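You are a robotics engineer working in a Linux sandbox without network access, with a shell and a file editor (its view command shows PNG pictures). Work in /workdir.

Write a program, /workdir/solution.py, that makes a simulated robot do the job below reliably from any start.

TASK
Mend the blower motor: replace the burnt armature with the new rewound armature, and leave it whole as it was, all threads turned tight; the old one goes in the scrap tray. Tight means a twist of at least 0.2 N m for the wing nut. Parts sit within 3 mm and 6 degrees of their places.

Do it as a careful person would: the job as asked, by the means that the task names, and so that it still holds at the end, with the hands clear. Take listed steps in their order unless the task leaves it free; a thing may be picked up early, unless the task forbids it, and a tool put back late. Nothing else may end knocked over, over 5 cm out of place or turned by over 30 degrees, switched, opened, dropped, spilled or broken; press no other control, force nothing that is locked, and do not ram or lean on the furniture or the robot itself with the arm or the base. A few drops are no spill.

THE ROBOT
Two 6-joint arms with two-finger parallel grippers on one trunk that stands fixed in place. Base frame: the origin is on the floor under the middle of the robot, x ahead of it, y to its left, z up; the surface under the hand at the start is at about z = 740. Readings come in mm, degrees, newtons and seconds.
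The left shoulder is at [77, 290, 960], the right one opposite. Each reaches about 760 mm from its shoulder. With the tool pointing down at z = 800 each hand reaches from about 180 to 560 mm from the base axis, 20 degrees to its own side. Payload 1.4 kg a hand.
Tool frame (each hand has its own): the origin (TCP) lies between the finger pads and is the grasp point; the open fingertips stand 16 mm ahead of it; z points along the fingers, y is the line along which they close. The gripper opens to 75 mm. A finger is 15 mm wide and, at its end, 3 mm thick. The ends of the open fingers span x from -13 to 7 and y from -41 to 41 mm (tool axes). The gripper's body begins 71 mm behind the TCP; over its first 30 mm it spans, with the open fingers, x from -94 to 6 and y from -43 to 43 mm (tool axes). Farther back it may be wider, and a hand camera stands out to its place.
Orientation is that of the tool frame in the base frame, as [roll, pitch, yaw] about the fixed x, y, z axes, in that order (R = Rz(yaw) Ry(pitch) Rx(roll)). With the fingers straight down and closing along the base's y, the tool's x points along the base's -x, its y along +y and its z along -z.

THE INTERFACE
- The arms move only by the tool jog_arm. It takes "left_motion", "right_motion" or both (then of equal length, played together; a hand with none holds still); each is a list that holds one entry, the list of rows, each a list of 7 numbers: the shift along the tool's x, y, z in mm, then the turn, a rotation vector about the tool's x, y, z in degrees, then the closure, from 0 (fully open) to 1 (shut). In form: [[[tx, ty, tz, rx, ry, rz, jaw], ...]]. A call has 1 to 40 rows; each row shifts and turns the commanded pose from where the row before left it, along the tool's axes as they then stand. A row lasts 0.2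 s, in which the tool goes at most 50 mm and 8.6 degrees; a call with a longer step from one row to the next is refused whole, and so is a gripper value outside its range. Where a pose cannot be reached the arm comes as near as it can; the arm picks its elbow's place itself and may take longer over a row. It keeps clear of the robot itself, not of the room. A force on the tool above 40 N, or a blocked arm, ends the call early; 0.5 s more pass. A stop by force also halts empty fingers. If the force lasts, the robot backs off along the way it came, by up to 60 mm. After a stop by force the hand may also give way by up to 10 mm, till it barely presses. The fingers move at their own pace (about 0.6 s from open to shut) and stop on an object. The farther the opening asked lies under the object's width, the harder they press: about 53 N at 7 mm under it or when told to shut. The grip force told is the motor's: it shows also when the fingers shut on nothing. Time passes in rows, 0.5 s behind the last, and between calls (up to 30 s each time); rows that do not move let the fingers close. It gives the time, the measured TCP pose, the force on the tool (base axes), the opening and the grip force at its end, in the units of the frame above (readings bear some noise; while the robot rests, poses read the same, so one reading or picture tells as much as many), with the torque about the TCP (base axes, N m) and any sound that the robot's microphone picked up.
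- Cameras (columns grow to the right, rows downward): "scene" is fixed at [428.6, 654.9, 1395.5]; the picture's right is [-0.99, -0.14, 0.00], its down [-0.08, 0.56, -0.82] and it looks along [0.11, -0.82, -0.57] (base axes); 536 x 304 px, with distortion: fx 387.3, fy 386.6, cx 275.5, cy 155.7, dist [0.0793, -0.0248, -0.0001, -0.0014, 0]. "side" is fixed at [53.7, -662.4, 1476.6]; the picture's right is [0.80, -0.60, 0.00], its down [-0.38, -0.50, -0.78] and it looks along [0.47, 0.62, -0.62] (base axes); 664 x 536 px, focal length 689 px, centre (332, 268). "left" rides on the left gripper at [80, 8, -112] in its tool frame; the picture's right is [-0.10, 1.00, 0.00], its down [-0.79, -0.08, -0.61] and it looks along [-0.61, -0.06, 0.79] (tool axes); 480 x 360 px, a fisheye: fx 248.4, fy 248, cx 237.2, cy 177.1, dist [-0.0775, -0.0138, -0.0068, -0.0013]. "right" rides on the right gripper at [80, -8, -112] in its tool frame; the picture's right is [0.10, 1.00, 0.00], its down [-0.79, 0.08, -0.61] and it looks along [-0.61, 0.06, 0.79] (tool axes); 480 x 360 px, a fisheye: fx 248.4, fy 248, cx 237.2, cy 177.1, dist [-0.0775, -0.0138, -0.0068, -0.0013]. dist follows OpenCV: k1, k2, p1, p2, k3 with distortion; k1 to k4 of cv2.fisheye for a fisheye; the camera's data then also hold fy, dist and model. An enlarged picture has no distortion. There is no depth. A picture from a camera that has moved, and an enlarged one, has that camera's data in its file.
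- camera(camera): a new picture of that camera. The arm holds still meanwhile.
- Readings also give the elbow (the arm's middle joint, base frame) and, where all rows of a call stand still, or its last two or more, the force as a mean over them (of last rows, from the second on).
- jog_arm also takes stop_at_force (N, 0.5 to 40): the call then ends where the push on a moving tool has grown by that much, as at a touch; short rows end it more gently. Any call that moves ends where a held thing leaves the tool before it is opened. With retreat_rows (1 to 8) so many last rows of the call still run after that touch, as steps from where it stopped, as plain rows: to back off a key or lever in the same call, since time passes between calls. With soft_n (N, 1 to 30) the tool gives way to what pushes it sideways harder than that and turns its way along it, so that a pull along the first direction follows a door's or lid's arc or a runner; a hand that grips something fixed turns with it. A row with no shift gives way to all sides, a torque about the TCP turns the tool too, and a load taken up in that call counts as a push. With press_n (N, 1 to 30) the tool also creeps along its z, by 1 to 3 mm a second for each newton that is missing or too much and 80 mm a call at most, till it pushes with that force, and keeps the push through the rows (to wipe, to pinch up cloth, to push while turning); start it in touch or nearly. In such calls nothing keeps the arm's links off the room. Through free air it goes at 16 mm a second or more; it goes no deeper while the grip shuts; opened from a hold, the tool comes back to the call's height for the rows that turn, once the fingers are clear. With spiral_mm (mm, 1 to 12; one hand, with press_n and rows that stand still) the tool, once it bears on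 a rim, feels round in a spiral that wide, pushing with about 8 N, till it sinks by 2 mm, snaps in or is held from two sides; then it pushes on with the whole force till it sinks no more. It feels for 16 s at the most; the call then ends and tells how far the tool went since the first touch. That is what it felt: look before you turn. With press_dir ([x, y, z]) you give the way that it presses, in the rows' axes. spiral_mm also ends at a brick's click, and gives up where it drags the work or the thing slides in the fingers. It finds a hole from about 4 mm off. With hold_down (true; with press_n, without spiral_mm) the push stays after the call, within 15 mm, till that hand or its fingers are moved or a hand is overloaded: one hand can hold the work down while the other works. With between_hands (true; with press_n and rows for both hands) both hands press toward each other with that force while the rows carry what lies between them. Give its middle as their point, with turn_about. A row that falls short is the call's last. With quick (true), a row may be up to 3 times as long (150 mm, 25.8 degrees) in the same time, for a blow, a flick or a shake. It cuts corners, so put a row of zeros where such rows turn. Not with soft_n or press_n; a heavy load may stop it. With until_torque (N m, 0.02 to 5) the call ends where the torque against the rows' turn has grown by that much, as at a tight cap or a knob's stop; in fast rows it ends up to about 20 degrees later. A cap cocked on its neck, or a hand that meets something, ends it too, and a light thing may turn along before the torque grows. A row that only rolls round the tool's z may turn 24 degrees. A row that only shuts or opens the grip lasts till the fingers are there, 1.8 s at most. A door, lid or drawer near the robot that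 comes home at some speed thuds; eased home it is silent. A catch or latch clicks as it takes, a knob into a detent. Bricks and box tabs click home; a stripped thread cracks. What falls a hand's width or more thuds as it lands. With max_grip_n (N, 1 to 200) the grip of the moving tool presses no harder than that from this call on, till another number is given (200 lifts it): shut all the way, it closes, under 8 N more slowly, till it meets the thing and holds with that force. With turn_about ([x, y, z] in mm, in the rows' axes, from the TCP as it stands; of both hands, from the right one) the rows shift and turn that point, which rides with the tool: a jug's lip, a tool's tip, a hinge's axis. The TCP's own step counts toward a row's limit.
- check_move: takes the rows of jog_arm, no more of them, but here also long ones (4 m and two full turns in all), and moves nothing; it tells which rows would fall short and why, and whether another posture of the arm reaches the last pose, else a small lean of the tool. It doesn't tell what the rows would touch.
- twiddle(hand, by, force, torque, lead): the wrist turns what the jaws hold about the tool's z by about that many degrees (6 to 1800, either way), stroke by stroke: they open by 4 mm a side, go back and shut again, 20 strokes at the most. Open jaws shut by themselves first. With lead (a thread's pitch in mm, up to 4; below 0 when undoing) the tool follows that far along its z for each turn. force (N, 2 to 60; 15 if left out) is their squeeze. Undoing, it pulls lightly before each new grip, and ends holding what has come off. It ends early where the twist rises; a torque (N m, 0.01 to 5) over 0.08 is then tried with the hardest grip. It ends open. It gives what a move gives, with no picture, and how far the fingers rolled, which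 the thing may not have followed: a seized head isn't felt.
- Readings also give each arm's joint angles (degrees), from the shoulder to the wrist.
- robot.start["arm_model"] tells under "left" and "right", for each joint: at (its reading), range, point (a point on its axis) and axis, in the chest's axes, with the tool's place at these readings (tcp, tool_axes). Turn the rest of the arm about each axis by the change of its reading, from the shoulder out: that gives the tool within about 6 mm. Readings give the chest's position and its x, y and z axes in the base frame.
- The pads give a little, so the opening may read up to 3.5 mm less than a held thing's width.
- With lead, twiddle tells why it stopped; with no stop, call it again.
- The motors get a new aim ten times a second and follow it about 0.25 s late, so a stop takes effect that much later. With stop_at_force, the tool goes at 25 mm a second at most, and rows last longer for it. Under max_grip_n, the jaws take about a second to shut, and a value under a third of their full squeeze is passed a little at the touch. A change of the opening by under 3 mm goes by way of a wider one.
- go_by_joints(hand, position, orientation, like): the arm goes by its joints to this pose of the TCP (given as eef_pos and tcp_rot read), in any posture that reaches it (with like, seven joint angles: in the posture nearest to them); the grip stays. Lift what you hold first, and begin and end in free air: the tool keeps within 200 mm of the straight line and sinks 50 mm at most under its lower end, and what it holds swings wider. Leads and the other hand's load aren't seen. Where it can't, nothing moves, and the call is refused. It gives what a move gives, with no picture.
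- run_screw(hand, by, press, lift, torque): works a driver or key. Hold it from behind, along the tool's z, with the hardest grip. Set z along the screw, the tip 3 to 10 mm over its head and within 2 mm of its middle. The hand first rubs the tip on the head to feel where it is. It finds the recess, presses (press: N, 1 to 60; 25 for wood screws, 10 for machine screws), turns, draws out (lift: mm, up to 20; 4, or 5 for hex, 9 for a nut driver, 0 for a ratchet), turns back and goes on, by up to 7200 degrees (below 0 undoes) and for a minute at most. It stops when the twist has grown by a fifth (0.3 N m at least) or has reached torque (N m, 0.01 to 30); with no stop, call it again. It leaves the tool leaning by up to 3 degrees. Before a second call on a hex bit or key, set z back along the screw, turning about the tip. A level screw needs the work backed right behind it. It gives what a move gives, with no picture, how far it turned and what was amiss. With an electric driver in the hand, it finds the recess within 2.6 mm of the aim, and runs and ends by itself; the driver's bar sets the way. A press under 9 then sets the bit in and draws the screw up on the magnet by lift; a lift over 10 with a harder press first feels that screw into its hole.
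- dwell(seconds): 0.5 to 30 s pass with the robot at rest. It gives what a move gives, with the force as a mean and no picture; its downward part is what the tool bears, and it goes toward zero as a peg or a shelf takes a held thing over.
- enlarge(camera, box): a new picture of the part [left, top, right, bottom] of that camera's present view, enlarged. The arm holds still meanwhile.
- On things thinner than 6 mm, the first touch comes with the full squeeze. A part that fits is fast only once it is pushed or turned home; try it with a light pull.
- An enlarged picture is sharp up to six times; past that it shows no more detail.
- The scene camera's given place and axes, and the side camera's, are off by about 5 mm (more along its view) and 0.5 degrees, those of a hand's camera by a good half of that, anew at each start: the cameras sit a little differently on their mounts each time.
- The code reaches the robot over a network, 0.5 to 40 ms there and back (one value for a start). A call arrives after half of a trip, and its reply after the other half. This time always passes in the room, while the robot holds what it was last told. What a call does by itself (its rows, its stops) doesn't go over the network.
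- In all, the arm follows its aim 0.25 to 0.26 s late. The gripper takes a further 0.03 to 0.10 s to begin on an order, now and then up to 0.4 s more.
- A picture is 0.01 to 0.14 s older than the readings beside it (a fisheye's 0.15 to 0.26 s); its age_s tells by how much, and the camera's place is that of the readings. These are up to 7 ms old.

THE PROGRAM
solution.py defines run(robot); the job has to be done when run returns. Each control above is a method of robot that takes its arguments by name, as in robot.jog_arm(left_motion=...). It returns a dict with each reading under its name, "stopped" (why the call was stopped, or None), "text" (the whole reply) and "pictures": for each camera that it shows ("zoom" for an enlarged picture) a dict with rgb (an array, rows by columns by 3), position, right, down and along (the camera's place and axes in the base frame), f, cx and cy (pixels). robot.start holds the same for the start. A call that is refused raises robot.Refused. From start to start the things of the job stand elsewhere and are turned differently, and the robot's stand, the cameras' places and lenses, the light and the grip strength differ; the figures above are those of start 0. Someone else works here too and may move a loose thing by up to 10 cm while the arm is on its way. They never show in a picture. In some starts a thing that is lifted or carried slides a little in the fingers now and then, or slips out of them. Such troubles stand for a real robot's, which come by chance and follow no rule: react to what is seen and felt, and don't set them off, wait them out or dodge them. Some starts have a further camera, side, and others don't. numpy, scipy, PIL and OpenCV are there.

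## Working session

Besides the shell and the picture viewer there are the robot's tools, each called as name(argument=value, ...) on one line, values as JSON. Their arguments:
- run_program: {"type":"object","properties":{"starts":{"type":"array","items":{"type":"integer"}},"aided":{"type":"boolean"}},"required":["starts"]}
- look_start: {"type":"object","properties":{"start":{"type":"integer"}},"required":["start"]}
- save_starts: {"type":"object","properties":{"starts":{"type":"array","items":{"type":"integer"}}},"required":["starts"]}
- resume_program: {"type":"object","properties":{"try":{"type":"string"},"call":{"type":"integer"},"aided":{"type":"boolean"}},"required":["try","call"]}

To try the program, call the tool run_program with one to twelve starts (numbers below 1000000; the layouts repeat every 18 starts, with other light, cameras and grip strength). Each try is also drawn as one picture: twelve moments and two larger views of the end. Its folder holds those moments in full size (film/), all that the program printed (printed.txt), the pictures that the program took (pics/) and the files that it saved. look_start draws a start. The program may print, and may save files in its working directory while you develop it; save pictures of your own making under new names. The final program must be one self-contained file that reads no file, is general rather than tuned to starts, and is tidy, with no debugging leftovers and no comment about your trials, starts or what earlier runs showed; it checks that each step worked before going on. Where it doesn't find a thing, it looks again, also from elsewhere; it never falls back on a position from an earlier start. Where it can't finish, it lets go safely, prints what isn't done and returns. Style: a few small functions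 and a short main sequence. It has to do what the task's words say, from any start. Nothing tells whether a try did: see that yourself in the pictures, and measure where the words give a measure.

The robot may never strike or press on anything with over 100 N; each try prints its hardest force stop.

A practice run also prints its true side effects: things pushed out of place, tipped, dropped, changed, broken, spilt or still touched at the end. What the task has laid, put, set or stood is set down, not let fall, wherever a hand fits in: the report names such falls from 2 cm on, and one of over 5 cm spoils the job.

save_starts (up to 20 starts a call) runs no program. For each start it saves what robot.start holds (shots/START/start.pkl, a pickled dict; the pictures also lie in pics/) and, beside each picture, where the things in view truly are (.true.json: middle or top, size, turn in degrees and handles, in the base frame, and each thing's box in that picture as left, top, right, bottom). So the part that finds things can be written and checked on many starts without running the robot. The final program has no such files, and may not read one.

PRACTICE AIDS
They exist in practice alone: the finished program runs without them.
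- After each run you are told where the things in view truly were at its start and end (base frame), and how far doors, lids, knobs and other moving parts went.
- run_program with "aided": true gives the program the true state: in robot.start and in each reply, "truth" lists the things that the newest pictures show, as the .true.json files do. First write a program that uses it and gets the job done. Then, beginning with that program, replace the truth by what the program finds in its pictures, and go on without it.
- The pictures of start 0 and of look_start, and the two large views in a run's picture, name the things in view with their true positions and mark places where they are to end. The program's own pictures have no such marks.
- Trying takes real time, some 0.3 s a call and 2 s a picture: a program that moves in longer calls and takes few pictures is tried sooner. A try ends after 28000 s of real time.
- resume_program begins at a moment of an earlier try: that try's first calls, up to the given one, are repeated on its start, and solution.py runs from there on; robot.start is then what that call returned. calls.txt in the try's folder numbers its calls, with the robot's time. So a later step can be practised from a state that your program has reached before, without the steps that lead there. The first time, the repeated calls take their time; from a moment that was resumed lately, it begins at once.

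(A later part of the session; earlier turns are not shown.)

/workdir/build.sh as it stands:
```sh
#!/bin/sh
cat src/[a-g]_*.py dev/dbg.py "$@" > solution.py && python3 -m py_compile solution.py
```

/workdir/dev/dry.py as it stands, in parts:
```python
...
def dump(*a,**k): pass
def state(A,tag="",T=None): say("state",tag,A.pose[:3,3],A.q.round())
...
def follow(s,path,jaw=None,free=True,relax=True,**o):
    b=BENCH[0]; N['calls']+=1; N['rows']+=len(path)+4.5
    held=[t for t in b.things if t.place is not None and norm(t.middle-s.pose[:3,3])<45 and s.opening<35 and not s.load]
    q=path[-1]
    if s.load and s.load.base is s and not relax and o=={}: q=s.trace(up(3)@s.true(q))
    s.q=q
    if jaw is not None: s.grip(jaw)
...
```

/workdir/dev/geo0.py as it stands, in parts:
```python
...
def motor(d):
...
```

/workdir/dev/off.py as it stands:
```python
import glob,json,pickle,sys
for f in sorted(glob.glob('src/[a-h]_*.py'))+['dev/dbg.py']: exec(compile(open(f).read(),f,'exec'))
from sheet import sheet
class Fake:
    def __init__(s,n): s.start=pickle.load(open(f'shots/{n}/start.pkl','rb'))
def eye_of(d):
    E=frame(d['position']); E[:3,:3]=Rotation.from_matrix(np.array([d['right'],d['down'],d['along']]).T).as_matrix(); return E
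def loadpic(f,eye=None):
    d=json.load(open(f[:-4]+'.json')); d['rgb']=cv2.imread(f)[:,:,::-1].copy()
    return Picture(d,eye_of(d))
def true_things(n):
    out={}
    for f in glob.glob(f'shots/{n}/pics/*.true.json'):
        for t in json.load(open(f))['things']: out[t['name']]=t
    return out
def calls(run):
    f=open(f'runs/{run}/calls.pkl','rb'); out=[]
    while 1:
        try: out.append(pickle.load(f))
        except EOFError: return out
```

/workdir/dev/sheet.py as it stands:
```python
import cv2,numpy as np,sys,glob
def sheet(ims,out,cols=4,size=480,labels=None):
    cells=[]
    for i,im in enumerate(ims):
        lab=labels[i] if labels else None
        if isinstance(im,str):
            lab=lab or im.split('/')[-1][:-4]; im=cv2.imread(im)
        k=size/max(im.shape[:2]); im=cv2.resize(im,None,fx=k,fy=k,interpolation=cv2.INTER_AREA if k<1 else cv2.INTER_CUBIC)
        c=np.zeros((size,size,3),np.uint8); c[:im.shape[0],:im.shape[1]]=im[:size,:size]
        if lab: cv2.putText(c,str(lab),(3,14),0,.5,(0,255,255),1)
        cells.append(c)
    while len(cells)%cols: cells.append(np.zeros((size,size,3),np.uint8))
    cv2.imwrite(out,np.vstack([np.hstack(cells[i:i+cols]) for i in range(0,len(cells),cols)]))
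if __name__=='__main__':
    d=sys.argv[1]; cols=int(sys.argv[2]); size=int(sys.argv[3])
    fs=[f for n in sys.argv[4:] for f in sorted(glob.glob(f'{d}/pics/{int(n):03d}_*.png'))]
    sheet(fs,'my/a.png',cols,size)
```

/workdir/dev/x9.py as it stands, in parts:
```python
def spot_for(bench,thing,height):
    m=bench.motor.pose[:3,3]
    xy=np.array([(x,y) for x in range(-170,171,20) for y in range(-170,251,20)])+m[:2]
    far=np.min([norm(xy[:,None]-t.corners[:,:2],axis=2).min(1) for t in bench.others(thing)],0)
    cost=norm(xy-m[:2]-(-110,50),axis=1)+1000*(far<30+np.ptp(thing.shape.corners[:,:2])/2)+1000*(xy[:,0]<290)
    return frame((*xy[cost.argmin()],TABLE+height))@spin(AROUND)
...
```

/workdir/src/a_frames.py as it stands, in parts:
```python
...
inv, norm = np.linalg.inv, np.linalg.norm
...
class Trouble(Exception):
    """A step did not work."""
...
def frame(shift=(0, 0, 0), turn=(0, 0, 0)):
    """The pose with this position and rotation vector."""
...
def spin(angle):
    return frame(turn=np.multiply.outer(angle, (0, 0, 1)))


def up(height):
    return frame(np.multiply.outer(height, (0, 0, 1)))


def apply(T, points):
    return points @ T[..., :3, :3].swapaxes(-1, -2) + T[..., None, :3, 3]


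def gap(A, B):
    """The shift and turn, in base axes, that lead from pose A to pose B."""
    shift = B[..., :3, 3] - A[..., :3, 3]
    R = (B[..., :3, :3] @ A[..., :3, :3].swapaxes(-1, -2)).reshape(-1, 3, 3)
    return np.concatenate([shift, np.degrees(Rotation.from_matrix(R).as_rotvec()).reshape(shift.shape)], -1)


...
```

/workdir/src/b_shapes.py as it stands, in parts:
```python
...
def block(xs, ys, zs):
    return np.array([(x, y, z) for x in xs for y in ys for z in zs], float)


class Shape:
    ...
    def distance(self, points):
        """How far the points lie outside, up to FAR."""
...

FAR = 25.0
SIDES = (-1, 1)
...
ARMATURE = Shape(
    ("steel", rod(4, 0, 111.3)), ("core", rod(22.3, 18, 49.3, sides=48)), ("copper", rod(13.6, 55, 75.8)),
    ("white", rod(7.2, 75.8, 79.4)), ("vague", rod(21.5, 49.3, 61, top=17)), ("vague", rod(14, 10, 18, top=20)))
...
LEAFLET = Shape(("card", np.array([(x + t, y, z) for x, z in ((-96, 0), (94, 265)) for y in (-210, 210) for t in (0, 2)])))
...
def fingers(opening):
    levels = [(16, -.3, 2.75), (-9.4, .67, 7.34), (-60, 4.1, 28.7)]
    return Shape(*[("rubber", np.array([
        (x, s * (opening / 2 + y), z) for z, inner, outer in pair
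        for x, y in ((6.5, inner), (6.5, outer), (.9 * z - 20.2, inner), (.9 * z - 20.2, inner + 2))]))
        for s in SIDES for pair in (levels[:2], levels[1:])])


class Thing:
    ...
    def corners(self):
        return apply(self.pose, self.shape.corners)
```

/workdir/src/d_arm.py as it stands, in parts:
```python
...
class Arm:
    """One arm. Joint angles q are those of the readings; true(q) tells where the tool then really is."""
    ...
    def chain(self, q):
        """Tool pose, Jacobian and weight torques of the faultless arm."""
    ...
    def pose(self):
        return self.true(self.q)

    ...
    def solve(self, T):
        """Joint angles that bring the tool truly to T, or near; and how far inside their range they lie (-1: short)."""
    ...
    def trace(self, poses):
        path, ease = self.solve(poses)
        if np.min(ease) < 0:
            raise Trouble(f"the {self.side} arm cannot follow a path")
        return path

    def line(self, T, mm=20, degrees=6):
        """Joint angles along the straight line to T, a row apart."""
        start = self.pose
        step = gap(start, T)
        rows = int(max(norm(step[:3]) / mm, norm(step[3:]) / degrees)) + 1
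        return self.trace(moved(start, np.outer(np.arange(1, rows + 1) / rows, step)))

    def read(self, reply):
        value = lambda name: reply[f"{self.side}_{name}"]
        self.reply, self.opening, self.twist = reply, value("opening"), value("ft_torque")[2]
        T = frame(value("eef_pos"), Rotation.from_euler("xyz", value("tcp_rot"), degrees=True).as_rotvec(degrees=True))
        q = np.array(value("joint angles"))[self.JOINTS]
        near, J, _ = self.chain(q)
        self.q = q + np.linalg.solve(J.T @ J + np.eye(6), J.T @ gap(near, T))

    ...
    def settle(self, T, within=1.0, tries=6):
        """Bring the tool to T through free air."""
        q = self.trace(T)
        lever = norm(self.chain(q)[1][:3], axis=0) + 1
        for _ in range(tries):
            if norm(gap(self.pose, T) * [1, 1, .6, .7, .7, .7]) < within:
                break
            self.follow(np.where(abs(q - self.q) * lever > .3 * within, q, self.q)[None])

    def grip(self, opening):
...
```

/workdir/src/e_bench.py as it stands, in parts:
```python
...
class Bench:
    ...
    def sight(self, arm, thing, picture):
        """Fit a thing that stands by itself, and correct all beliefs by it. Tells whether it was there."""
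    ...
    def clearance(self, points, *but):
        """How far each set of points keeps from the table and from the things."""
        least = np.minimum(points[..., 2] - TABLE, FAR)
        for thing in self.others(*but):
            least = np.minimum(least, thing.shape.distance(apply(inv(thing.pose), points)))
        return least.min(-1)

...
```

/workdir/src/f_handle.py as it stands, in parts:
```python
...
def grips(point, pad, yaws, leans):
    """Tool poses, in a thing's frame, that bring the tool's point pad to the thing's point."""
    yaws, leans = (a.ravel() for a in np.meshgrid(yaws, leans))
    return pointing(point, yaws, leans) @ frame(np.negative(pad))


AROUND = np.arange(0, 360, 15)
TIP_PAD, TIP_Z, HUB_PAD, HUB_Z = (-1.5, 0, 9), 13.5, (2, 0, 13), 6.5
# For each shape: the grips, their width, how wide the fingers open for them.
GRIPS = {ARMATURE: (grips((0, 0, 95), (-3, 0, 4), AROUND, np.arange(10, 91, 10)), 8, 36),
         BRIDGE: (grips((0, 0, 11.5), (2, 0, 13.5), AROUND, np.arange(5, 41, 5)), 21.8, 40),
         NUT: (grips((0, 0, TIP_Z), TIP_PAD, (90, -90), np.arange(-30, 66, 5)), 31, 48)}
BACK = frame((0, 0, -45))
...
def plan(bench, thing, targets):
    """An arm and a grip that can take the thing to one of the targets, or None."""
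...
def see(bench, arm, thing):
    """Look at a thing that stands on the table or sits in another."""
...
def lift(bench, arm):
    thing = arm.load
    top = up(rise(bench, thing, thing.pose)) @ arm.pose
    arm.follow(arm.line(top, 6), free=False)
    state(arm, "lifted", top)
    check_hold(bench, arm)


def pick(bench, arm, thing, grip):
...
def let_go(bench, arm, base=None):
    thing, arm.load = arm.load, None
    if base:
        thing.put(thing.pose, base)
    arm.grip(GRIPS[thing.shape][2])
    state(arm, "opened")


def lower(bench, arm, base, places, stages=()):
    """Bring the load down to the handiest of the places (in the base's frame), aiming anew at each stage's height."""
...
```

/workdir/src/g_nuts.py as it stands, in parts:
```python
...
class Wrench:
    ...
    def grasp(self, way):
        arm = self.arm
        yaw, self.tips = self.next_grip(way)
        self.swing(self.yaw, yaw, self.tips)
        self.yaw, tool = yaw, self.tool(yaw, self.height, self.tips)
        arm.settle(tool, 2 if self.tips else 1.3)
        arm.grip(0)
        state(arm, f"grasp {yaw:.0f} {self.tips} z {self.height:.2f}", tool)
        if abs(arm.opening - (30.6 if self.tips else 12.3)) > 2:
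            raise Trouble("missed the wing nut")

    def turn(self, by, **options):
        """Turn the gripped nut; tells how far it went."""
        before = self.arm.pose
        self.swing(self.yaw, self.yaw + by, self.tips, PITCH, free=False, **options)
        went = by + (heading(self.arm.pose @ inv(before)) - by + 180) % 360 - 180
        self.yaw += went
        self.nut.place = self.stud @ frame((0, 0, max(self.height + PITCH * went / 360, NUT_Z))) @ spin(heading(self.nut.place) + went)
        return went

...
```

View /workdir/my/a.png

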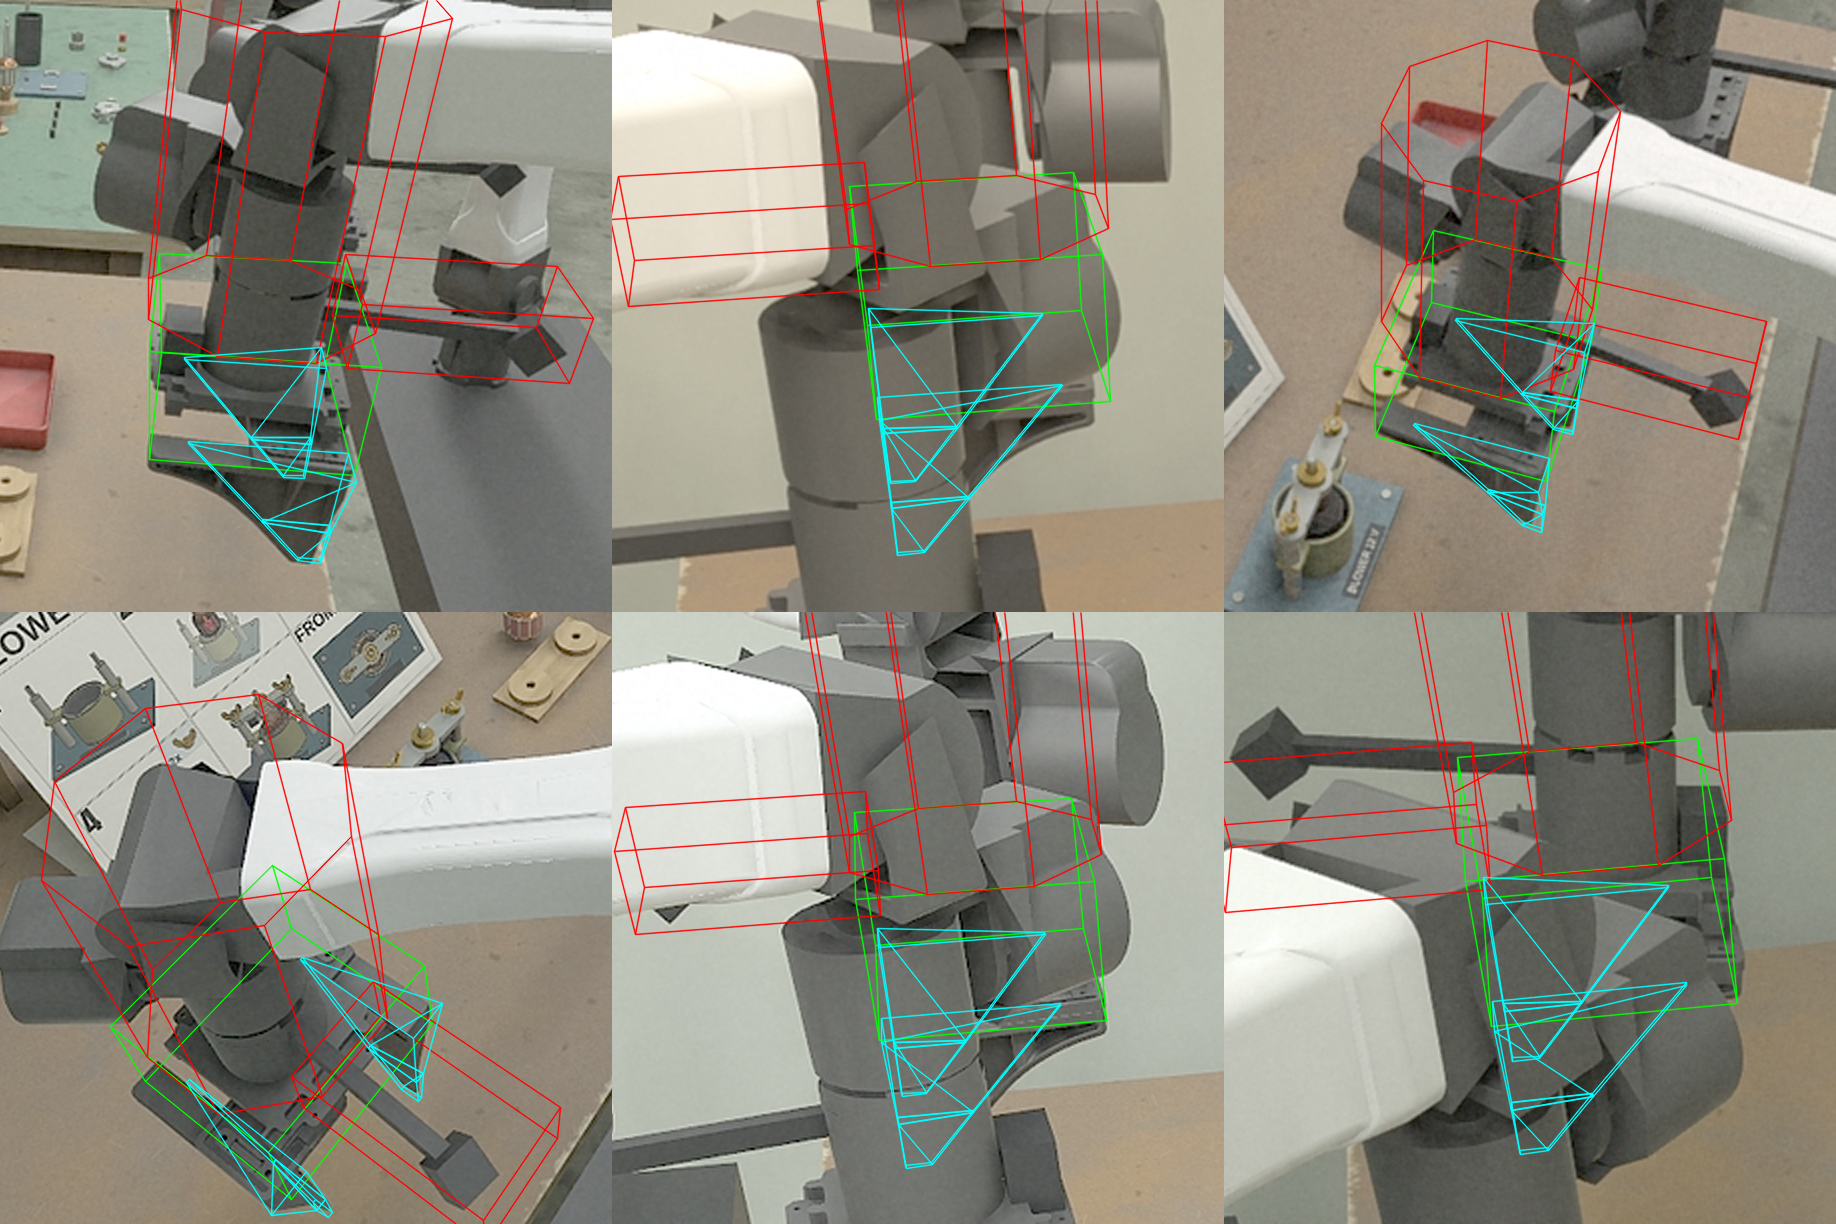

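```bash
cd /workdir && python3 - <<'E'
p='src/b_shapes.py'; s=open(p).read()
s=s.replace('''        for s in SIDES for pair in (levels[:2], levels[1:])])
''','''        for s in SIDES for pair in (levels[:2], levels[1:])],
        *[("vague", np.vstack([block((-96, -60), (s * opening / 2, s * (opening / 2 + 28)), (-75, -50)),
                               block((-32, -28), (s * (opening / 2 + 1), s * (opening / 2 + 4)), (-12,))])) for s in SIDES])
''').replace("FAR = 25.0","FAR = 40.0")
open(p,'w').write(s)
p='src/e_bench.py'; s=open(p).read()
s=s.replace('''            least = np.minimum(least, thing.shape.distance(apply(inv(thing.pose), points)))
''','''            berth = 15 if thing.shape in (ARMATURE, LEAFLET) and not thing.base else 0
            least = np.minimum(least, thing.shape.distance(apply(inv(thing.pose), points)) - berth)
''')
open(p,'w').write(s)
p='src/d_arm.py'; s=open(p).read()
s=s.replace('''        q = self.trace(T)
        lever = norm(self.chain(q)[1][:3], axis=0) + 1
        for _ in range(tries):
            if norm(gap(self.pose, T) * [1, 1, .6, .7, .7, .7]) < within:
                break
            self.follow(np.where(abs(q - self.q) * lever > .3 * within, q, self.q)[None])
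''','''        q, bias = self.trace(T), self.bias.copy()
        lever = norm(self.chain(q)[1][:3], axis=0) + 1
        for _ in range(tries):
            if norm(gap(self.pose, T) * [1, 1, .6, .7, .7, .7]) < within:
                return
            self.follow(np.where(abs(q - self.q) * lever > .3 * within, q, self.q)[None])
        self.bias = (self.bias + bias) / 2
''')
open(p,'w').write(s)
p='src/f_handle.py'; s=open(p).read()
s=s.replace("grips((0, 0, 95), (-3, 0, 4), AROUND, np.arange(10, 91, 10))","grips((0, 0, 97), (0, 0, 9), AROUND, np.arange(10, 91, 10))")
s=s.replace("grips((0, 0, 11.5), (2, 0, 13.5)","grips((0, 0, 13.5), (2, 0, 13.5)")
s=s.replace("(2, 0, 13), 6.5","(2.5, 0, 13), 7.5")
s=s.replace('''    arm.follow(arm.line(top, 6), free=False)
''','''    arm.follow(arm.line(top, 6), free=False)
    arm.settle(top, 4, 3)
''')
open(p,'w').write(s)
p='src/g_nuts.py'; s=open(p).read()
a=s.index("        self.yaw, tool = yaw, self.tool("); b=s.index("    def turn(")
s=s[:a]+'''        self.yaw = yaw
        for higher in (0, 1.5, .5):
            tool = self.tool(yaw, self.height + higher, self.tips)
            arm.settle(tool, 2 if self.tips else 1.3)
            arm.grip(0)
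            state(arm, f"grasp {yaw:.0f} {self.tips} z {self.height:.2f}", tool)
            if abs(arm.opening - (30.6 if self.tips else 12.3)) < 1.5:
                return
            arm.grip(45)
            see(self.bench, arm, self.nut)
        raise Trouble("missed the wing nut")

'''+s[b:]
open(p,'w').write(s)
p='dev/x9.py'; s=open(p).read()
s=s.replace("norm(xy[:,None]-t.corners[:,:2],axis=2).min(1) for t","norm(xy[:,None]-t.corners[:,:2],axis=2).min(1)-(80 if t.shape is ARMATURE and not t.base else 0) for t")
s+='''    arm,grip=plan(bench,bench.new,bench.motor.pose@up(10)@spin(AROUND))
    pick(bench,arm,bench.new,grip); dump(bench,"new.pkl")
    lower(bench,arm,bench.motor,up(10)@spin(AROUND),[(36,1.5),(12,1)]); let_go(bench,arm,bench.motor); arm.follow(arm.line(arm.pose@BACK,10)); see(bench,arm,bench.new); dump(bench,"in.pkl")
    seats=up(91)@spin(np.array([0,180]))
    arm,grip=plan(bench,bench.bridge,bench.motor.pose@seats)
    pick(bench,arm,bench.bridge,grip); dump(bench,"bridge2.pkl")
    lower(bench,arm,bench.motor,seats,[(33,.8),(19,.8)]); let_go(bench,arm,bench.motor); arm.follow(arm.line(arm.pose@BACK,10)); see(bench,arm,bench.bridge); dump(bench,"bridge3.pkl")
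'''
open(p,'w').write(s)
E
PYTHONPATH=$PYTHONPATH:dev python3 dev/dry.py dev/x9.py 0 1 3 8 5 13| tr '\n' ' ' | sed 's/ s /\n/g; s/  */ /g'; ./build.sh dev/x9.py
```

```text
0 wrench left 25 90 -30.0 20 wrench left 5 180 -40.0 7 plan brush bridge left 29 lean 20.0 plan burnt armature left 26 lean 40.0 plan new armature left 26 lean 40.0 plan brush bridge left 29 lean 20.0 {'pics': 50, 'calls': 222, 'rows': 1838.5} 11
1 wrench left 20 90 -15.0 20 wrench left 15 90 -5.0 19 plan brush bridge left 29 lean 20.0 plan burnt armature left 28 lean 30.0 plan new armature left 29 lean 20.0 plan brush bridge left 29 lean 20.0 {'pics': 53, 'calls': 272, 'rows': 2051.5} 11
3 wrench left 5 180 -25.0 20 wrench left 5 180 -10.0 20 plan brush bridge left 30 lean 10.0 plan burnt armature left 29 lean 20.0 plan new armature left 29 lean 20.0 plan brush bridge left 30 lean 10.0 {'pics': 47, 'calls': 180, 'rows': 1666.5} 9
8 wrench left 5 180 -10.0 17 wrench left 5 180 0.0 18 plan brush bridge left 29 lean 15.0 plan burnt armature left 29 lean 20.0 plan new armature left 26 lean 40.0 plan brush bridge left 29 lean 15.0 {'pics': 47, 'calls': 182, 'rows': 1680.5} 8
5 wrench left 5 180 -35.0 9 wrench left 5 180 -10.0 17 plan brush bridge left 29 lean 15.0 plan burnt armature left 28 lean 30.0 plan new armature left 29 lean 20.0 plan brush bridge left 29 lean 15.0 {'pics': 47, 'calls': 183, 'rows': 1693.0} 9
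13 wrench left 5 180 -20.0 15 wrench left 5 180 -5.0 18 plan brush bridge left 29 lean 15.0 plan burnt armature left 29 lean 20.0 FAILED Trouble('no clear way') [('run', 39), ('lower', 118), ('travel', 119)] {'pics': 29, 'calls': 142, 'rows': 1357.0} 7
```

run_program(starts=[3,0,8,1], aided=true)

```text
start 3: the program crashed; ended at 486 s after 303 calls; force stops 0; side effects: none; picture: runs/021_start3/film.png
truly, at the start (base frame, mm): rewound armature middle [549.0, 120.0, 796.0], turned 142.0 degrees; brush bridge middle [447.0, 170.0, 831.0], turned -90.0 degrees; wing nut middle [447.0, 216.0, 848.0], turned -90.0 degrees; wing nut middle [447.0, 124.0, 848.0], turned -90.0 degrees; burnt armature middle [447.0, 170.0, 806.0], turned -90.0 degrees; scrap top [465.0, -250.0, 744.0], turned -90.0 degrees; scrap tray middle [465.0, -250.0, 755.0], turned -90.0 degrees
truly, at the end (base frame, mm): rewound armature middle [447.0, 170.0, 806.0], turned 145.0 degrees; brush bridge middle [326.0, 321.0, 756.0], turned -92.0 degrees; wing nut middle [296.0, 179.0, 749.0], turned -30.0 degrees; wing nut middle [337.0, 218.0, 749.0], turned -29.0 degrees; burnt armature middle [445.0, -5.0, 804.0], turned -110.0 degrees; scrap top [465.0, -250.0, 744.0], turned -90.0 degrees; scrap tray middle [465.0, -250.0, 755.0], turned -90.0 degrees
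Traceback (most recent call last):
  File "solution.py", line 919, in run
    pick(bench,arm,bench.bridge,grip); dump(bench,"bridge2.pkl")
    ~~~~^^^^^^^^^^^^^^^^^^^^^^^^^^^^^
  File "solution.py", line 667, in pick
    raise Trouble(f"missed the {thing.name}")
<run_path>.Trouble: missed the brush bridge

start 0: the program ran to its end; ended at 574 s after 384 calls; force stops 0; side effects: none; picture: runs/021_start0/film.png
truly, at the start (base frame, mm): rewound armature middle [634.0, 115.0, 796.0], turned 174.0 degrees; brush bridge middle [497.0, 70.0, 831.0], turned -90.0 degrees; wing nut middle [497.0, 116.0, 848.0], turned -90.0 degrees; wing nut middle [497.0, 24.0, 848.0], turned -90.0 degrees; burnt armature middle [497.0, 70.0, 806.0], turned -90.0 degrees; scrap top [515.0, -350.0, 744.0], turned -90.0 degrees
truly, at the end (base frame, mm): rewound armature middle [497.0, 70.0, 806.0], turned 176.0 degrees; brush bridge middle [497.0, 70.0, 831.0], turned -90.0 degrees; wing nut middle [344.0, 80.0, 749.0], turned -45.0 degrees; wing nut middle [386.0, 120.0, 749.0], turned -76.0 degrees; burnt armature middle [495.0, -105.0, 804.0], turned -141.0 degrees; scrap top [515.0, -350.0, 744.0], turned -90.0 degrees; scrap tray middle [515.0, -350.0, 755.0], turned -90.0 degrees; leaflet middle [850.0, 54.0, 873.0], turned -95.0 degrees

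start 8: the program ran to its end; ended at 497 s after 309 calls; force stops 0; side effects: none; picture: runs/021_start8/film.png
truly, at the start (base frame, mm): rewound armature middle [619.0, 113.0, 796.0], turned -133.0 degrees; brush bridge middle [497.0, 270.0, 831.0], turned -90.0 degrees; wing nut middle [497.0, 316.0, 848.0], turned -90.0 degrees; wing nut middle [497.0, 224.0, 848.0], turned -90.0 degrees; burnt armature middle [497.0, 270.0, 806.0], turned -90.0 degrees; scrap top [515.0, -150.0, 744.0], turned -90.0 degrees; scrap tray middle [515.0, -150.0, 755.0], turned -90.0 degrees
truly, at the end (base frame, mm): rewound armature middle [497.0, 270.0, 806.0], turned -138.0 degrees; brush bridge middle [497.0, 269.0, 831.0], turned -90.0 degrees; wing nut middle [347.0, 279.0, 749.0], turned 0.0 degrees; wing nut middle [387.0, 318.0, 749.0], turned -15.0 degrees; burnt armature middle [495.0, 95.0, 804.0], turned -87.0 degrees; scrap top [515.0, -150.0, 744.0], turned -90.0 degrees; leaflet middle [806.0, 126.0, 873.0], turned -79.0 degrees; scrap tray middle [515.0, -150.0, 755.0], turned -90.0 degrees

start 1: the program ran to its end; ended at 578 s after 380 calls; force stops 0; side effects: none; picture: runs/021_start1/film.png
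truly, at the start (base frame, mm): rewound armature middle [447.0, 308.0, 796.0], turned -38.0 degrees; brush bridge middle [547.0, 220.0, 831.0], turned -90.0 degrees; wing nut middle [547.0, 266.0, 848.0], turned -90.0 degrees; wing nut middle [547.0, 174.0, 848.0], turned -90.0 degrees; burnt armature middle [547.0, 220.0, 806.0], turned -90.0 degrees; scrap top [565.0, -200.0, 744.0], turned -90.0 degrees; scrap tray middle [565.0, -200.0, 755.0], turned -90.0 degrees
truly, at the end (base frame, mm): rewound armature middle [547.0, 220.0, 806.0], turned -34.0 degrees; brush bridge middle [547.0, 221.0, 831.0], turned -90.0 degrees; wing nut middle [439.0, 149.0, 749.0], turned -31.0 degrees; wing nut middle [378.0, 170.0, 749.0], turned -60.0 degrees; burnt armature middle [545.0, 45.0, 804.0], turned -114.0 degrees; scrap top [565.0, -200.0, 744.0], turned -90.0 degrees; leaflet middle [769.0, 24.0, 873.0], turned -93.0 degrees; scrap tray middle [565.0, -200.0, 755.0], turned -90.0 degrees
```

```bash
cd /workdir && cat > dev/lg.sh <<'E'
#!/bin/sh
sed 's/ q \[.*//; s/  */ /g; s/\[ /[/g; s/ \]/]/g' runs/$1/log.txt | sed -E 's/^(sight.*\] [0-9.]+) \[.*/\1/'
E
chmod +x dev/lg.sh; dev/lg.sh 021_start0 | sed -n '/DUMP bridge.pkl/,$p' | cut -c1-150 | grep -v "^sight motor\|^travel"; echo; dev/lg.sh 021_start3 | tail -9 | cut -c1-150
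```

```text
DUMP bridge.pkl 235
plan burnt armature left 26 lean 40.0
refine burnt armature [0.2 0.07 -0.17 -0.01 0.52 1.29] 0.81 place [0.2 0.07 9.83 -0.01 0.51 1.29]
refine burnt armature [0.31 -0.09 -0.15 0.01 0.24 1.71] 0.81 place [0.51 -0.02 9.68 -0.02 0.75 3.01]
#241 404s at grip at [496.03 71.21 854.45] [0.63 -0.31 0.49 -0.12 -0.18 -0.17] F [-0.8, 1.1, -0.9] M [-0.03, -0.07, 0.03] o 36.4 0.1
#242 405s shut at [496.25 71.59 854.32] [0.85 0.08 0.36 -0.03 -0.18 -0.1] F [-1.2, 0.7, -0.4] M [-0.04, 0.0, 0.04] o 7.4 52.8
#246 412s lifted at [489.54 76.53 899.41] [-6.71 4.93 -14.91 1.09 2.8 0.31] F [0.8, -0.9, -5.6] M [0.04, 0.02, 0.01] o 7.4 53.1
refine burnt armature [0.19 -0.02 -0.08 -0.11 -4.21 0.16] 0.62 place [57.17 -0.58 87.45 -0.53 -144.01 -0.24]
DUMP old.pkl 247
sight rest [-1.48 0.53 3.72 -0.42 0.15 -0.04] 0.72
refine burnt armature [-0.02 0.08 0.64 0.59 0.43 -0.04] 0.67 place [57.98 -0.33 86.14 -0.43 -143.29 -0.11]
 stage 25 [-11.82 12.15 -14.8 2.83 2.41 0.45]
sight rest [-0.16 -0.52 -0.29 0.2 0.15 0.12] 0.75
refine burnt armature [0.06 -0.17 -0.08 0.25 0.04 -0.08] 0.71 place [58.2 -0.14 86.09 -0.27 -143.08 0.05]
 stage 14 [-4.46 6.47 -4.1 1.45 0.83 -0.19]
sight rest [-0.26 -0.62 0.21 0.06 0.04 -0.03] 0.75
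refine burnt armature [-0.14 0.18 0.18 0.07 0.01 0.04] 0.7 place [58.37 -0.03 85.75 -0.3 -143.02 0.12]
 stage 14 [-2.55 3.32 -3.09 0.45 0.52 0.04]
sight rest [0.28 0.1 0.17 0.07 -0.03 0.05] 0.75
refine burnt armature [0.01 -0.03 -0.04 -0.04 -0.02 0.12] 0.71 place [58.32 -0.07 85.84 -0.45 -143.06 0.15]
 stage 14 [-0.9 1.06 -1.31 0.16 0.2 0.14]
sight rest [-0.37 -0.37 0.68 -0.02 0.06 -0.04] 0.74
refine burnt armature [-0.17 0.16 0.13 0.04 -0.11 -0.04] 0.73 place [58.35 0.11 85.65 -0.36 -143.11 0.26]
 stage 14 [-0.67 1.72 -4.35 0.36 -0.06 -0.09]
#281 453s down at [494.98 -101.25 851.03] [1. -0.7 -0.71 -0.11 -0.24 0.14] F [0.2, -0.6, 0.3] M [0.16, 0.12, -0.03] o 7.5 52.8
#282 454s opened at [503.44 -109.09 863.41] F [1.4, -1.8, -1.4] M [0.03, 0.03, -0.03] o 36.5 0.0
sight rest [0.65 -0.48 -1.61 0.4 -0.13 0.14] 0.8
refine burnt armature [-0.49 0.41 0.61 -0.42 0.28 -0.83] 0.78 place [0.95 44.53 7.92 -0.52 -0.17 -45.7]
DUMP rest.pkl 284
plan new armature left 26 lean 40.0
sight new armature [-1.18 -2.33 -4.13 -0.19 -0.53 1.54] 0.79
sight new armature [-0.46 -1.56 -0.02 0.32 -0.16 1.] 0.84
#295 471s at grip at [635.13 116.83 843.39] [0.16 -0.26 0.46 -0.06 -0.09 0.04] F [-2.0, 0.8, 0.2] M [-0.03, 0.03, -0.03] o 36.5 0.0
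#296 472s shut at [636.8 115.94 845.82] [1.83 -1.16 2.9 -0.19 -0.46 0.02] F [1.0, -0.3, 1.5] M [0.03, 0.11, -0.02] o 7.5 52.8
#300 477s lifted at [628.74 118.55 846.91] [-8.06 2.61 -13.91 0.83 2.49 0.04] F [0.9, 0.6, -2.9] M [0.04, 0.02, 0.01] o 7.5 52.6
refine new armature [-0.33 -0.48 -0.17 -0.69 0.03 -0.04] 0.84 place [66.53 -1.16 83.83 -18.41 -138.61 5.9]
DUMP new.pkl 301
refine new armature [-0.28 -0.13 -0.08 0.6 -1.71 -0.76] 0.75 place [64.54 0.58 85.47 -17.31 -140.32 6.7]
 stage 60 [-11.61 2.19 -17.71 2.21 1.19 -0.83]
refine new armature [0.22 -0.11 -0.05 0.12 0.21 0.13] 0.77 place [64.72 0.65 85.4 -17.41 -140.09 6.86]
 stage 36 [-8.47 2.9 -5.46 0.97 1.77 0.13]
refine new armature [-0.16 -0. 0.06 -0.02 -0.17 0.08] 0.78 place [64.54 0.65 85.45 -17.52 -140.25 6.9]
 stage 36 [0.43 1.44 -1.45 0.3 -0.23 -0.02]
refine new armature [-0.07 0.04 -0.01 -0.05 -0.05 0.18] 0.8 place [64.5 0.62 85.48 -17.76 -140.29 6.93]
 stage 36 [-0.28 -0.1 -0.68 -0.09 0.02 0.33]
refine new armature [0.4 -0.28 -0.12 0.72 0.64 -0.35] 0.83 place [65.41 1.42 84.95 -17.02 -139.6 7.52]
 stage 12 [1.15 -0.53 3.28 0.43 0.11 -0.37]
refine new armature [0.08 -0.05 -0.02 0.04 0.01 -0.01] 0.85 place [65.39 1.45 85. -16.98 -139.59 7.56]
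 stage 12 [1.01 -0.07 -0.32 0.1 -0.12 0.03]
refine new armature [-0.02 -0.03 -0.08 -0.14 -0.26 0.11] 0.84 place [65.03 1.29 85.38 -17.18 -139.85 7.48]
 stage 12 [1.5 -0.36 -0.31 -0.05 -0.39 0.14]
refine new armature [0.21 -0.04 -0.11 -0.04 0.01 0.15] 0.84 place [64.93 1.24 85.6 -17.38 -139.82 7.5]
 stage 12 [1.28 -0.14 0.11 -0.14 -0.16 0.08]
#340 521s down at [496.6 72.5 860.46] [0.89 -0.84 2.84 -0.16 -0.55 -0.17] F [2.8, -1.3, -1.5] M [0.05, 0.05, -0.03] o 7.5 53.3
#341 522s opened at [501.9 69.95 868.1] F [0.0, 0.2, -1.3] M [0.04, 0.03, -0.01] o 36.5 0.0
refine new armature [0.21 0.48 -2.91 -0.22 -0.43 -0.53] 0.8 place [2.13 -0.65 9.97 -0.37 -0.98 -0.7]
DUMP in.pkl 343
plan brush bridge left 28 lean 25.0
sight brush bridge [-1.32 1.2 -0.5 0.22 -0.04 -0.03] 0.86
sight brush bridge [0.43 -0.05 -0.22 -0.06 -0. 0.12] 0.85
#352 536s at grip at [344.68 220.94 783.6] [0.21 -0.16 1.04 0.02 -0.06 -0.13] F [0.9, 0.5, -0.2] M [-0.02, 0.01, -0.01] o 39.5 0.0
#353 537s shut at [344.86 219.94 783.9] [0.39 -1.17 1.34 -0.14 -0.13 -0.24] F [-0.9, 0.9, 0.1] M [-0.04, -0.03, -0.03] o 20.4 53.0
#354 539s lifted at [345.54 219.73 800.56] [0.68 -0.21 1.66 -0.05 -0.04 -0.06] F [-1.3, 0.6, 0.4] M [-0.02, 0.0, -0.01] o 20.4 53.7
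refine brush bridge [-0.09 -1.06 -0.03 -0.2 0.17 -0.49] 0.75 place [8.86 0.05 26.74 0.31 -154.7 -0.16]
DUMP bridge2.pkl 355
refine brush bridge [-0.05 -0.13 0.14 0.18 0.07 0.29] 0.83 place [8.87 0.03 26.58 -0.03 -154.63 0.17]
 stage 45 [1.55 0.06 -0.01 -0.01 -0.19 -0.01]
refine brush bridge [0.08 -0.06 -0.07 0.09 0.15 0.11] 0.82 place [8.89 0.02 26.65 -0.15 -154.48 0.31]
 stage 33 [0.09 -0.8 -0.4 0.07 0.05 0.06]
refine brush bridge [-0.09 -0.05 0.06 0. -0.06 0.01] 0.84 place [8.92 -0.03 26.57 -0.15 -154.54 0.32]
 stage 33 [-1.09 -0.86 0.15 -0.03 0.14 -0.16]
refine brush bridge [0.01 -0.02 -0.01 0.06 0.03 0.08] 0.8 place [8.92 -0.01 26.58 -0.25 -154.52 0.42]
 stage 33 [-0.07 0.18 0.07 0.05 0.12 0.14]
refine brush bridge [0.04 -0.01 0.01 -0.02 0.03 -0.] 0.82 place [8.89 -0.04 26.58 -0.25 -154.49 0.39]
 stage 19 [-0.59 0.56 1.04 0.01 -0.07 0.02]
refine brush bridge [0.06 -0. -0.06 0. 0.02 0.03] 0.83 place [8.87 -0.03 26.66 -0.29 -154.47 0.41]
 stage 19 [0.08 0.48 -0.55 0.07 0.03 0.13]
#381 571s down at [496.38 72.06 858.39] [0.31 0.2 -0.76 -0.02 -0.04 0.16] F [-1.0, 0.3, 1.7] M [0.14, 0.09, 0.06] o 20.4 53.0
#382 572s opened at [496.46 71.96 858.8] F [-1.0, 0.7, 0.3] M [0.02, 0.04, -0.01] o 40.4 0.1
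refine brush bridge [0.05 0.09 0.25 0.13 -0.28 -0.29] 0.82 place [0.38 0.3 90.5 0.12 -0.31 -0.14]
DUMP bridge3.pkl 384

sight motor [-1.04 -1.45 -0.78 0.01 0.24 -0.3] 0.85
refine new armature [0.3 -0.45 0.12 0.14 0.36 -2.39] 0.73 place [-0.09 0.15 10.79 0.14 0.19 -2.57]
DUMP in.pkl 290
plan brush bridge left 29 lean 15.0
travel left [325.47 322.48 826.41] level 856 spare 7.5 [40. 37.89]
sight brush bridge [-0.35 1.22 -0.18 0.1 -0. 0.03] 0.85
sight brush bridge [-0.86 -0.33 -0.32 0.01 0.03 -0.05] 0.86
#302 485s at grip at [342.72 322.97 783.51] [5.65 0.41 0.57 0.13 -1.34 0.38] F [-1.9, -0.1, 0.8] M [0.0, -0.04, 0.01] o 39.5 0.1
#303 486s shut at [350.21 323.19 785.17] [13.14 0.63 2.23 0.16 -3.04 0.46] F [0.3, 0.5, -0.6] M [0.0, 0.02, -0.02] o 0.0 36.4
```

```bash
cd /workdir && grep "^#" runs/021_start3/log.txt | sed -n '/at grip/,$p' | sed 's/  */ /g; s/\[ /[/g; s/ \]/]/g; s/ at \[[^]]*\]//' | cut -c1-190 | tail -19; PYTHONPATH=$PYTHONPATH:dev python3 -c "
exec(open('dev/off.py').read())
A=Arm(Fake(3),'left'); cs=calls('021_start3'); cmd=A.chain(A.q)[0]
for i,(n,kw,r) in enumerate(cs):
    if n!='jog_arm' or 'left_motion' not in kw: continue
    for row in kw['left_motion'][0]: cmd=cmd@frame(row[:3],row[3:6])
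    A.read(r)
    if r['stopped']: cmd=A.chain(A.q)[0]
    qc=A.solve(cmd)[0]; J=A.chain(A.q)[1]; tau=np.degrees(J[:3].T)@r['left_force']/1000+J[3:].T@r['left_ft_torque']
    if i>282: print(i+1,len(kw['left_motion'][0]),A.q.round(1),'cmd-q',qc-A.q,'tau',tau)
"
```

```text
#167 316s at grip [0.15 0.18 1.12 -0.26 -0.16 0.07] F [1.2, -0.6, -0.2] M [0.03, 0.07, 0.02] o 39.6 0.1 q [18 30 94 42 94 21] b [0.1 0.2 0.74 -0.81 -0.15 0.07]
#168 318s shut [0.15 0.39 0.92 -0.18 -0.12 0.14] F [-1.5, 0.0, 0.3] M [0.01, 0.0, 0.01] o 20.4 53.7 q [18 30 94 42 94 21] b [0.1 0.2 0.74 -0.81 -0.15 0.07]
#169 320s lifted [-1.41 -0.55 -4.93 0.27 0.71 -0.18] F [1.8, -1.3, -1.1] M [-0.04, 0.05, -0.02] o 20.4 53.8 q [18 28 88 51 94 21] b [0.1 0.2 0.74 -0.81 -0.15 0.07]
#175 330s above [-1.38 -0.27 6.53 -0.06 -0.1 -0.07] F [-0.3, -0.2, -1.2] M [-0.02, 0.0, -0.03] o 20.4 53.7 q [-5 15 136 16 88 -1] b [-0.08 0.15 0.46 -0.93 -0.23 -0.]
#176 331s down [-2.48 0.43 -1.38 -0.06 0.2 0.05] F [-1.4, -1.0, 6.3] M [0.06, 0.04, 0.02] o 20.4 53.8 q [-5 16 136 14 88 -1] b [-0.08 0.15 0.46 -0.93 -0.23 -0.]
#177 332s opened F [1.0, 0.1, -0.1] M [0.02, 0.03, 0.03] o 40.4 0.1 q [-5 16 136 15 88 -1] b [-0.08 0.15 0.46 -0.93 -0.23 -0.]
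#188 350s at grip [0.46 -0.49 0.12 0.17 -0.1 0.04] F [1.1, -0.7, 0.6] M [0.01, 0.01, -0.03] o 36.4 0.0 q [19 27 100 35 97 25] b [0.05 0.17 0.61 -0.67 -0.11 0.18]
#189 351s shut [0.55 -0.2 0.13 0.19 -0.07 0.06] F [-1.1, 0.9, -0.7] M [0.0, -0.04, 0.03] o 7.4 53.8 q [19 27 100 35 97 25] b [0.05 0.17 0.61 -0.67 -0.11 0.18]
#193 357s lifted [-3.44 0.52 -9.39 0.32 1.63 0.66] F [-1.9, -0.4, -5.1] M [-0.01, -0.04, 0.03] o 7.3 54.4 q [19 25 92 48 97 26] b [0.05 -0.21 0.36 -0.97 -0.11 0.18]
#221 389s down [0.36 -0.75 0.49 -0.08 -0.15 0.16] F [-0.2, 1.3, 0.2] M [0.03, 0.02, -0.05] o 7.3 54.2 q [38 46 68 49 96 25] b [0.11 -1.31 -0.12 -1.36 -0.07 0.04]
#222 390s opened F [-0.4, -0.5, -0.8] M [0.03, 0.04, -0.01] o 36.3 0.0 q [38 46 68 49 96 25] b [0.11 -1.31 -0.12 -1.36 -0.07 0.04]
#235 407s at grip [-0.37 -0.34 0.12 0.01 0.04 0.13] F [-2.0, 1.5, -0.3] M [0.01, -0.02, -0.03] o 36.3 0.0 q [20 54 57 50 95 21] b [-0.18 -0.16 0.68 -0.64 -0.29 -0.01]
#236 408s shut [0.12 -0.24 -0.38 0.03 -0.11 0.15] F [2.3, 0.0, -0.1] M [-0.01, 0.02, 0.01] o 7.5 54.2 q [20 54 57 50 95 21] b [-0.18 -0.16 0.68 -0.64 -0.29 -0.01]
#239 412s lifted [-2.52 0.44 -4.94 -0.02 1.12 -0.02] F [1.7, -0.7, -4.1] M [0.02, 0.05, 0.02] o 7.5 53.4 q [20 54 55 54 95 21] b [-0.13 -0.66 0.67 -1.07 -0.29 -0.01]
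#287 466s down [-0.69 0.58 0.67 0.01 -0.17 -0.18] F [-1.1, -0.2, -0.1] M [0.01, 0.28, -0.01] o 7.5 54.1 q [19 25 105 28 97 22] b [-0.24 -1.42 -0.24 -4.19 0.43 -0.21]
#288 467s opened F [0.7, -0.3, -1.5] M [-0.02, 0.08, -0.02] o 36.5 0.1 q [19 24 105 25 97 22] b [-0.24 -1.42 -0.24 -4.19 0.43 -0.21]
#302 485s at grip [5.65 0.41 0.57 0.13 -1.34 0.38] F [-1.9, -0.1, 0.8] M [0.0, -0.04, 0.01] o 39.5 0.1 q [-5 16 137 11 88 0] b [-0.32 0.02 0.27 -2.44 -0.08 -0.38]
#303 486s shut [13.14 0.63 2.23 0.16 -3.04 0.46] F [0.3, 0.5, -0.6] M [0.0, 0.02, -0.02] o 0.0 36.4 q [-5 16 137 10 88 0] b [-0.32 0.02 0.27 -2.44 -0.08 -0.38]
284 3 [ 18.8  24.1 103.5  31.2  96.7  22.3] cmd-q [-0.31 -1.42 -0.27 -4.72  0.61 -0.32] tau [-0.17  1.85  1.27  0.27  0.01 -0.03]
285 3 [ 18.8  24.1 103.5  31.2  96.7  22.3] cmd-q [-0.32 -1.44 -0.25 -4.95  0.68 -0.2 ] tau [-0.22  1.85  1.8   0.72  0.02 -0.05]
286 3 [ 18.7  24.1 103.5  31.2  96.7  22.4] cmd-q [-0.26 -1.46 -0.23 -5.18  0.74 -0.26] tau [ 0.37  2.25  2.26  0.9  -0.19 -0.03]
287 6 [ 18.7  24.8 105.3  28.   96.8  22. ] cmd-q [-0.21 -0.13  0.15 -4.98  0.71 -0.32] tau [ 0.23  0.42  0.64  0.51 -0.17 -0.01]
288 2 [ 18.8  24.3 105.2  25.4  97.1  22. ] cmd-q [-0.28 -0.92 -0.12 -1.56  0.12 -0.22] tau [ 0.05  0.59  0.25 -0.01 -0.07  0.  ]
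289 7 [ 19.6  15.7 104.2  28.4  98.2  22.8] cmd-q [-0.18  0.08  0.79 -0.12 -0.27 -0.14] tau [-0.12 -0.47 -0.16  0.1   0.05 -0.05]
291 2 [ 19.5  15.4 103.9  25.5  98.4  22.8] cmd-q [-0.11 -0.83  0.41 -0.97  0.03 -0.2 ] tau [ 0.12  0.01 -0.16 -0.11 -0.05  0.04]
292 10 [ -4.9   0.3 131.6  28.6  88.7  -0.4] cmd-q [-0.35  0.31  0.71 -0.76 -0.43 -0.6 ] tau [0.06 0.23 0.69 0.44 0.01 0.01]
293 3 [ -5.1   4.8 135.7  20.9  88.1  -0.7] cmd-q [-0.2   0.24  0.57 -0.75 -0.09 -0.5 ] tau [ 0.13 -0.32 -0.88 -0.48 -0.06  0.07]
295 7 [ -5.   13.  137.4  11.9  88.3  -1. ] cmd-q [-0.3   0.4   0.12 -0.58 -0.16 -0.25] tau [-0.14  0.21  0.65  0.36  0.08 -0.  ]
297 3 [ -5.   15.2 137.4  10.5  88.5  -0.8] cmd-q [-0.21  0.16  0.31 -0.97 -0.28 -0.32] tau [-0.04  0.07 -0.3  -0.22  0.04  0.  ]
298 3 [ -5.1  15.2 137.4  10.7  88.2  -0.8] cmd-q [-0.15  0.43  0.26 -0.91 -0.   -0.33] tau [ 0.21 -0.02 -0.09 -0.06 -0.08 -0.01]
299 3 [ -4.9  15.5 137.4  10.6  88.3  -0.6] cmd-q [-0.26  0.39  0.25 -0.64 -0.19 -0.56] tau [ 0.08  0.15  0.4   0.25 -0.06  0.03]
300 3 [ -4.8  15.5 137.4  11.   88.5  -0.4] cmd-q [-0.39  0.52  0.28 -0.7  -0.22 -0.53] tau [-0.03  0.02 -0.22 -0.14  0.03  0.01]
301 3 [ -4.8  15.7 137.3  11.3  88.3  -0.6] cmd-q [-0.48  0.5   0.32 -0.78 -0.11 -0.48] tau [-0.06 -0.1  -0.03 -0.02  0.01 -0.  ]
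302 3 [ -4.9  15.8 137.4  11.3  88.4  -0.4] cmd-q [-0.42  0.46  0.26 -0.6  -0.14 -0.64] tau [-0.02  0.1   0.64  0.41  0.    0.01]
303 2 [ -4.9  15.7 137.3   9.9  88.3  -0.3] cmd-q [-0.34  0.13  0.39 -0.97 -0.01 -0.48] tau [-0.12  0.12 -0.01 -0.05  0.08 -0.04]
```

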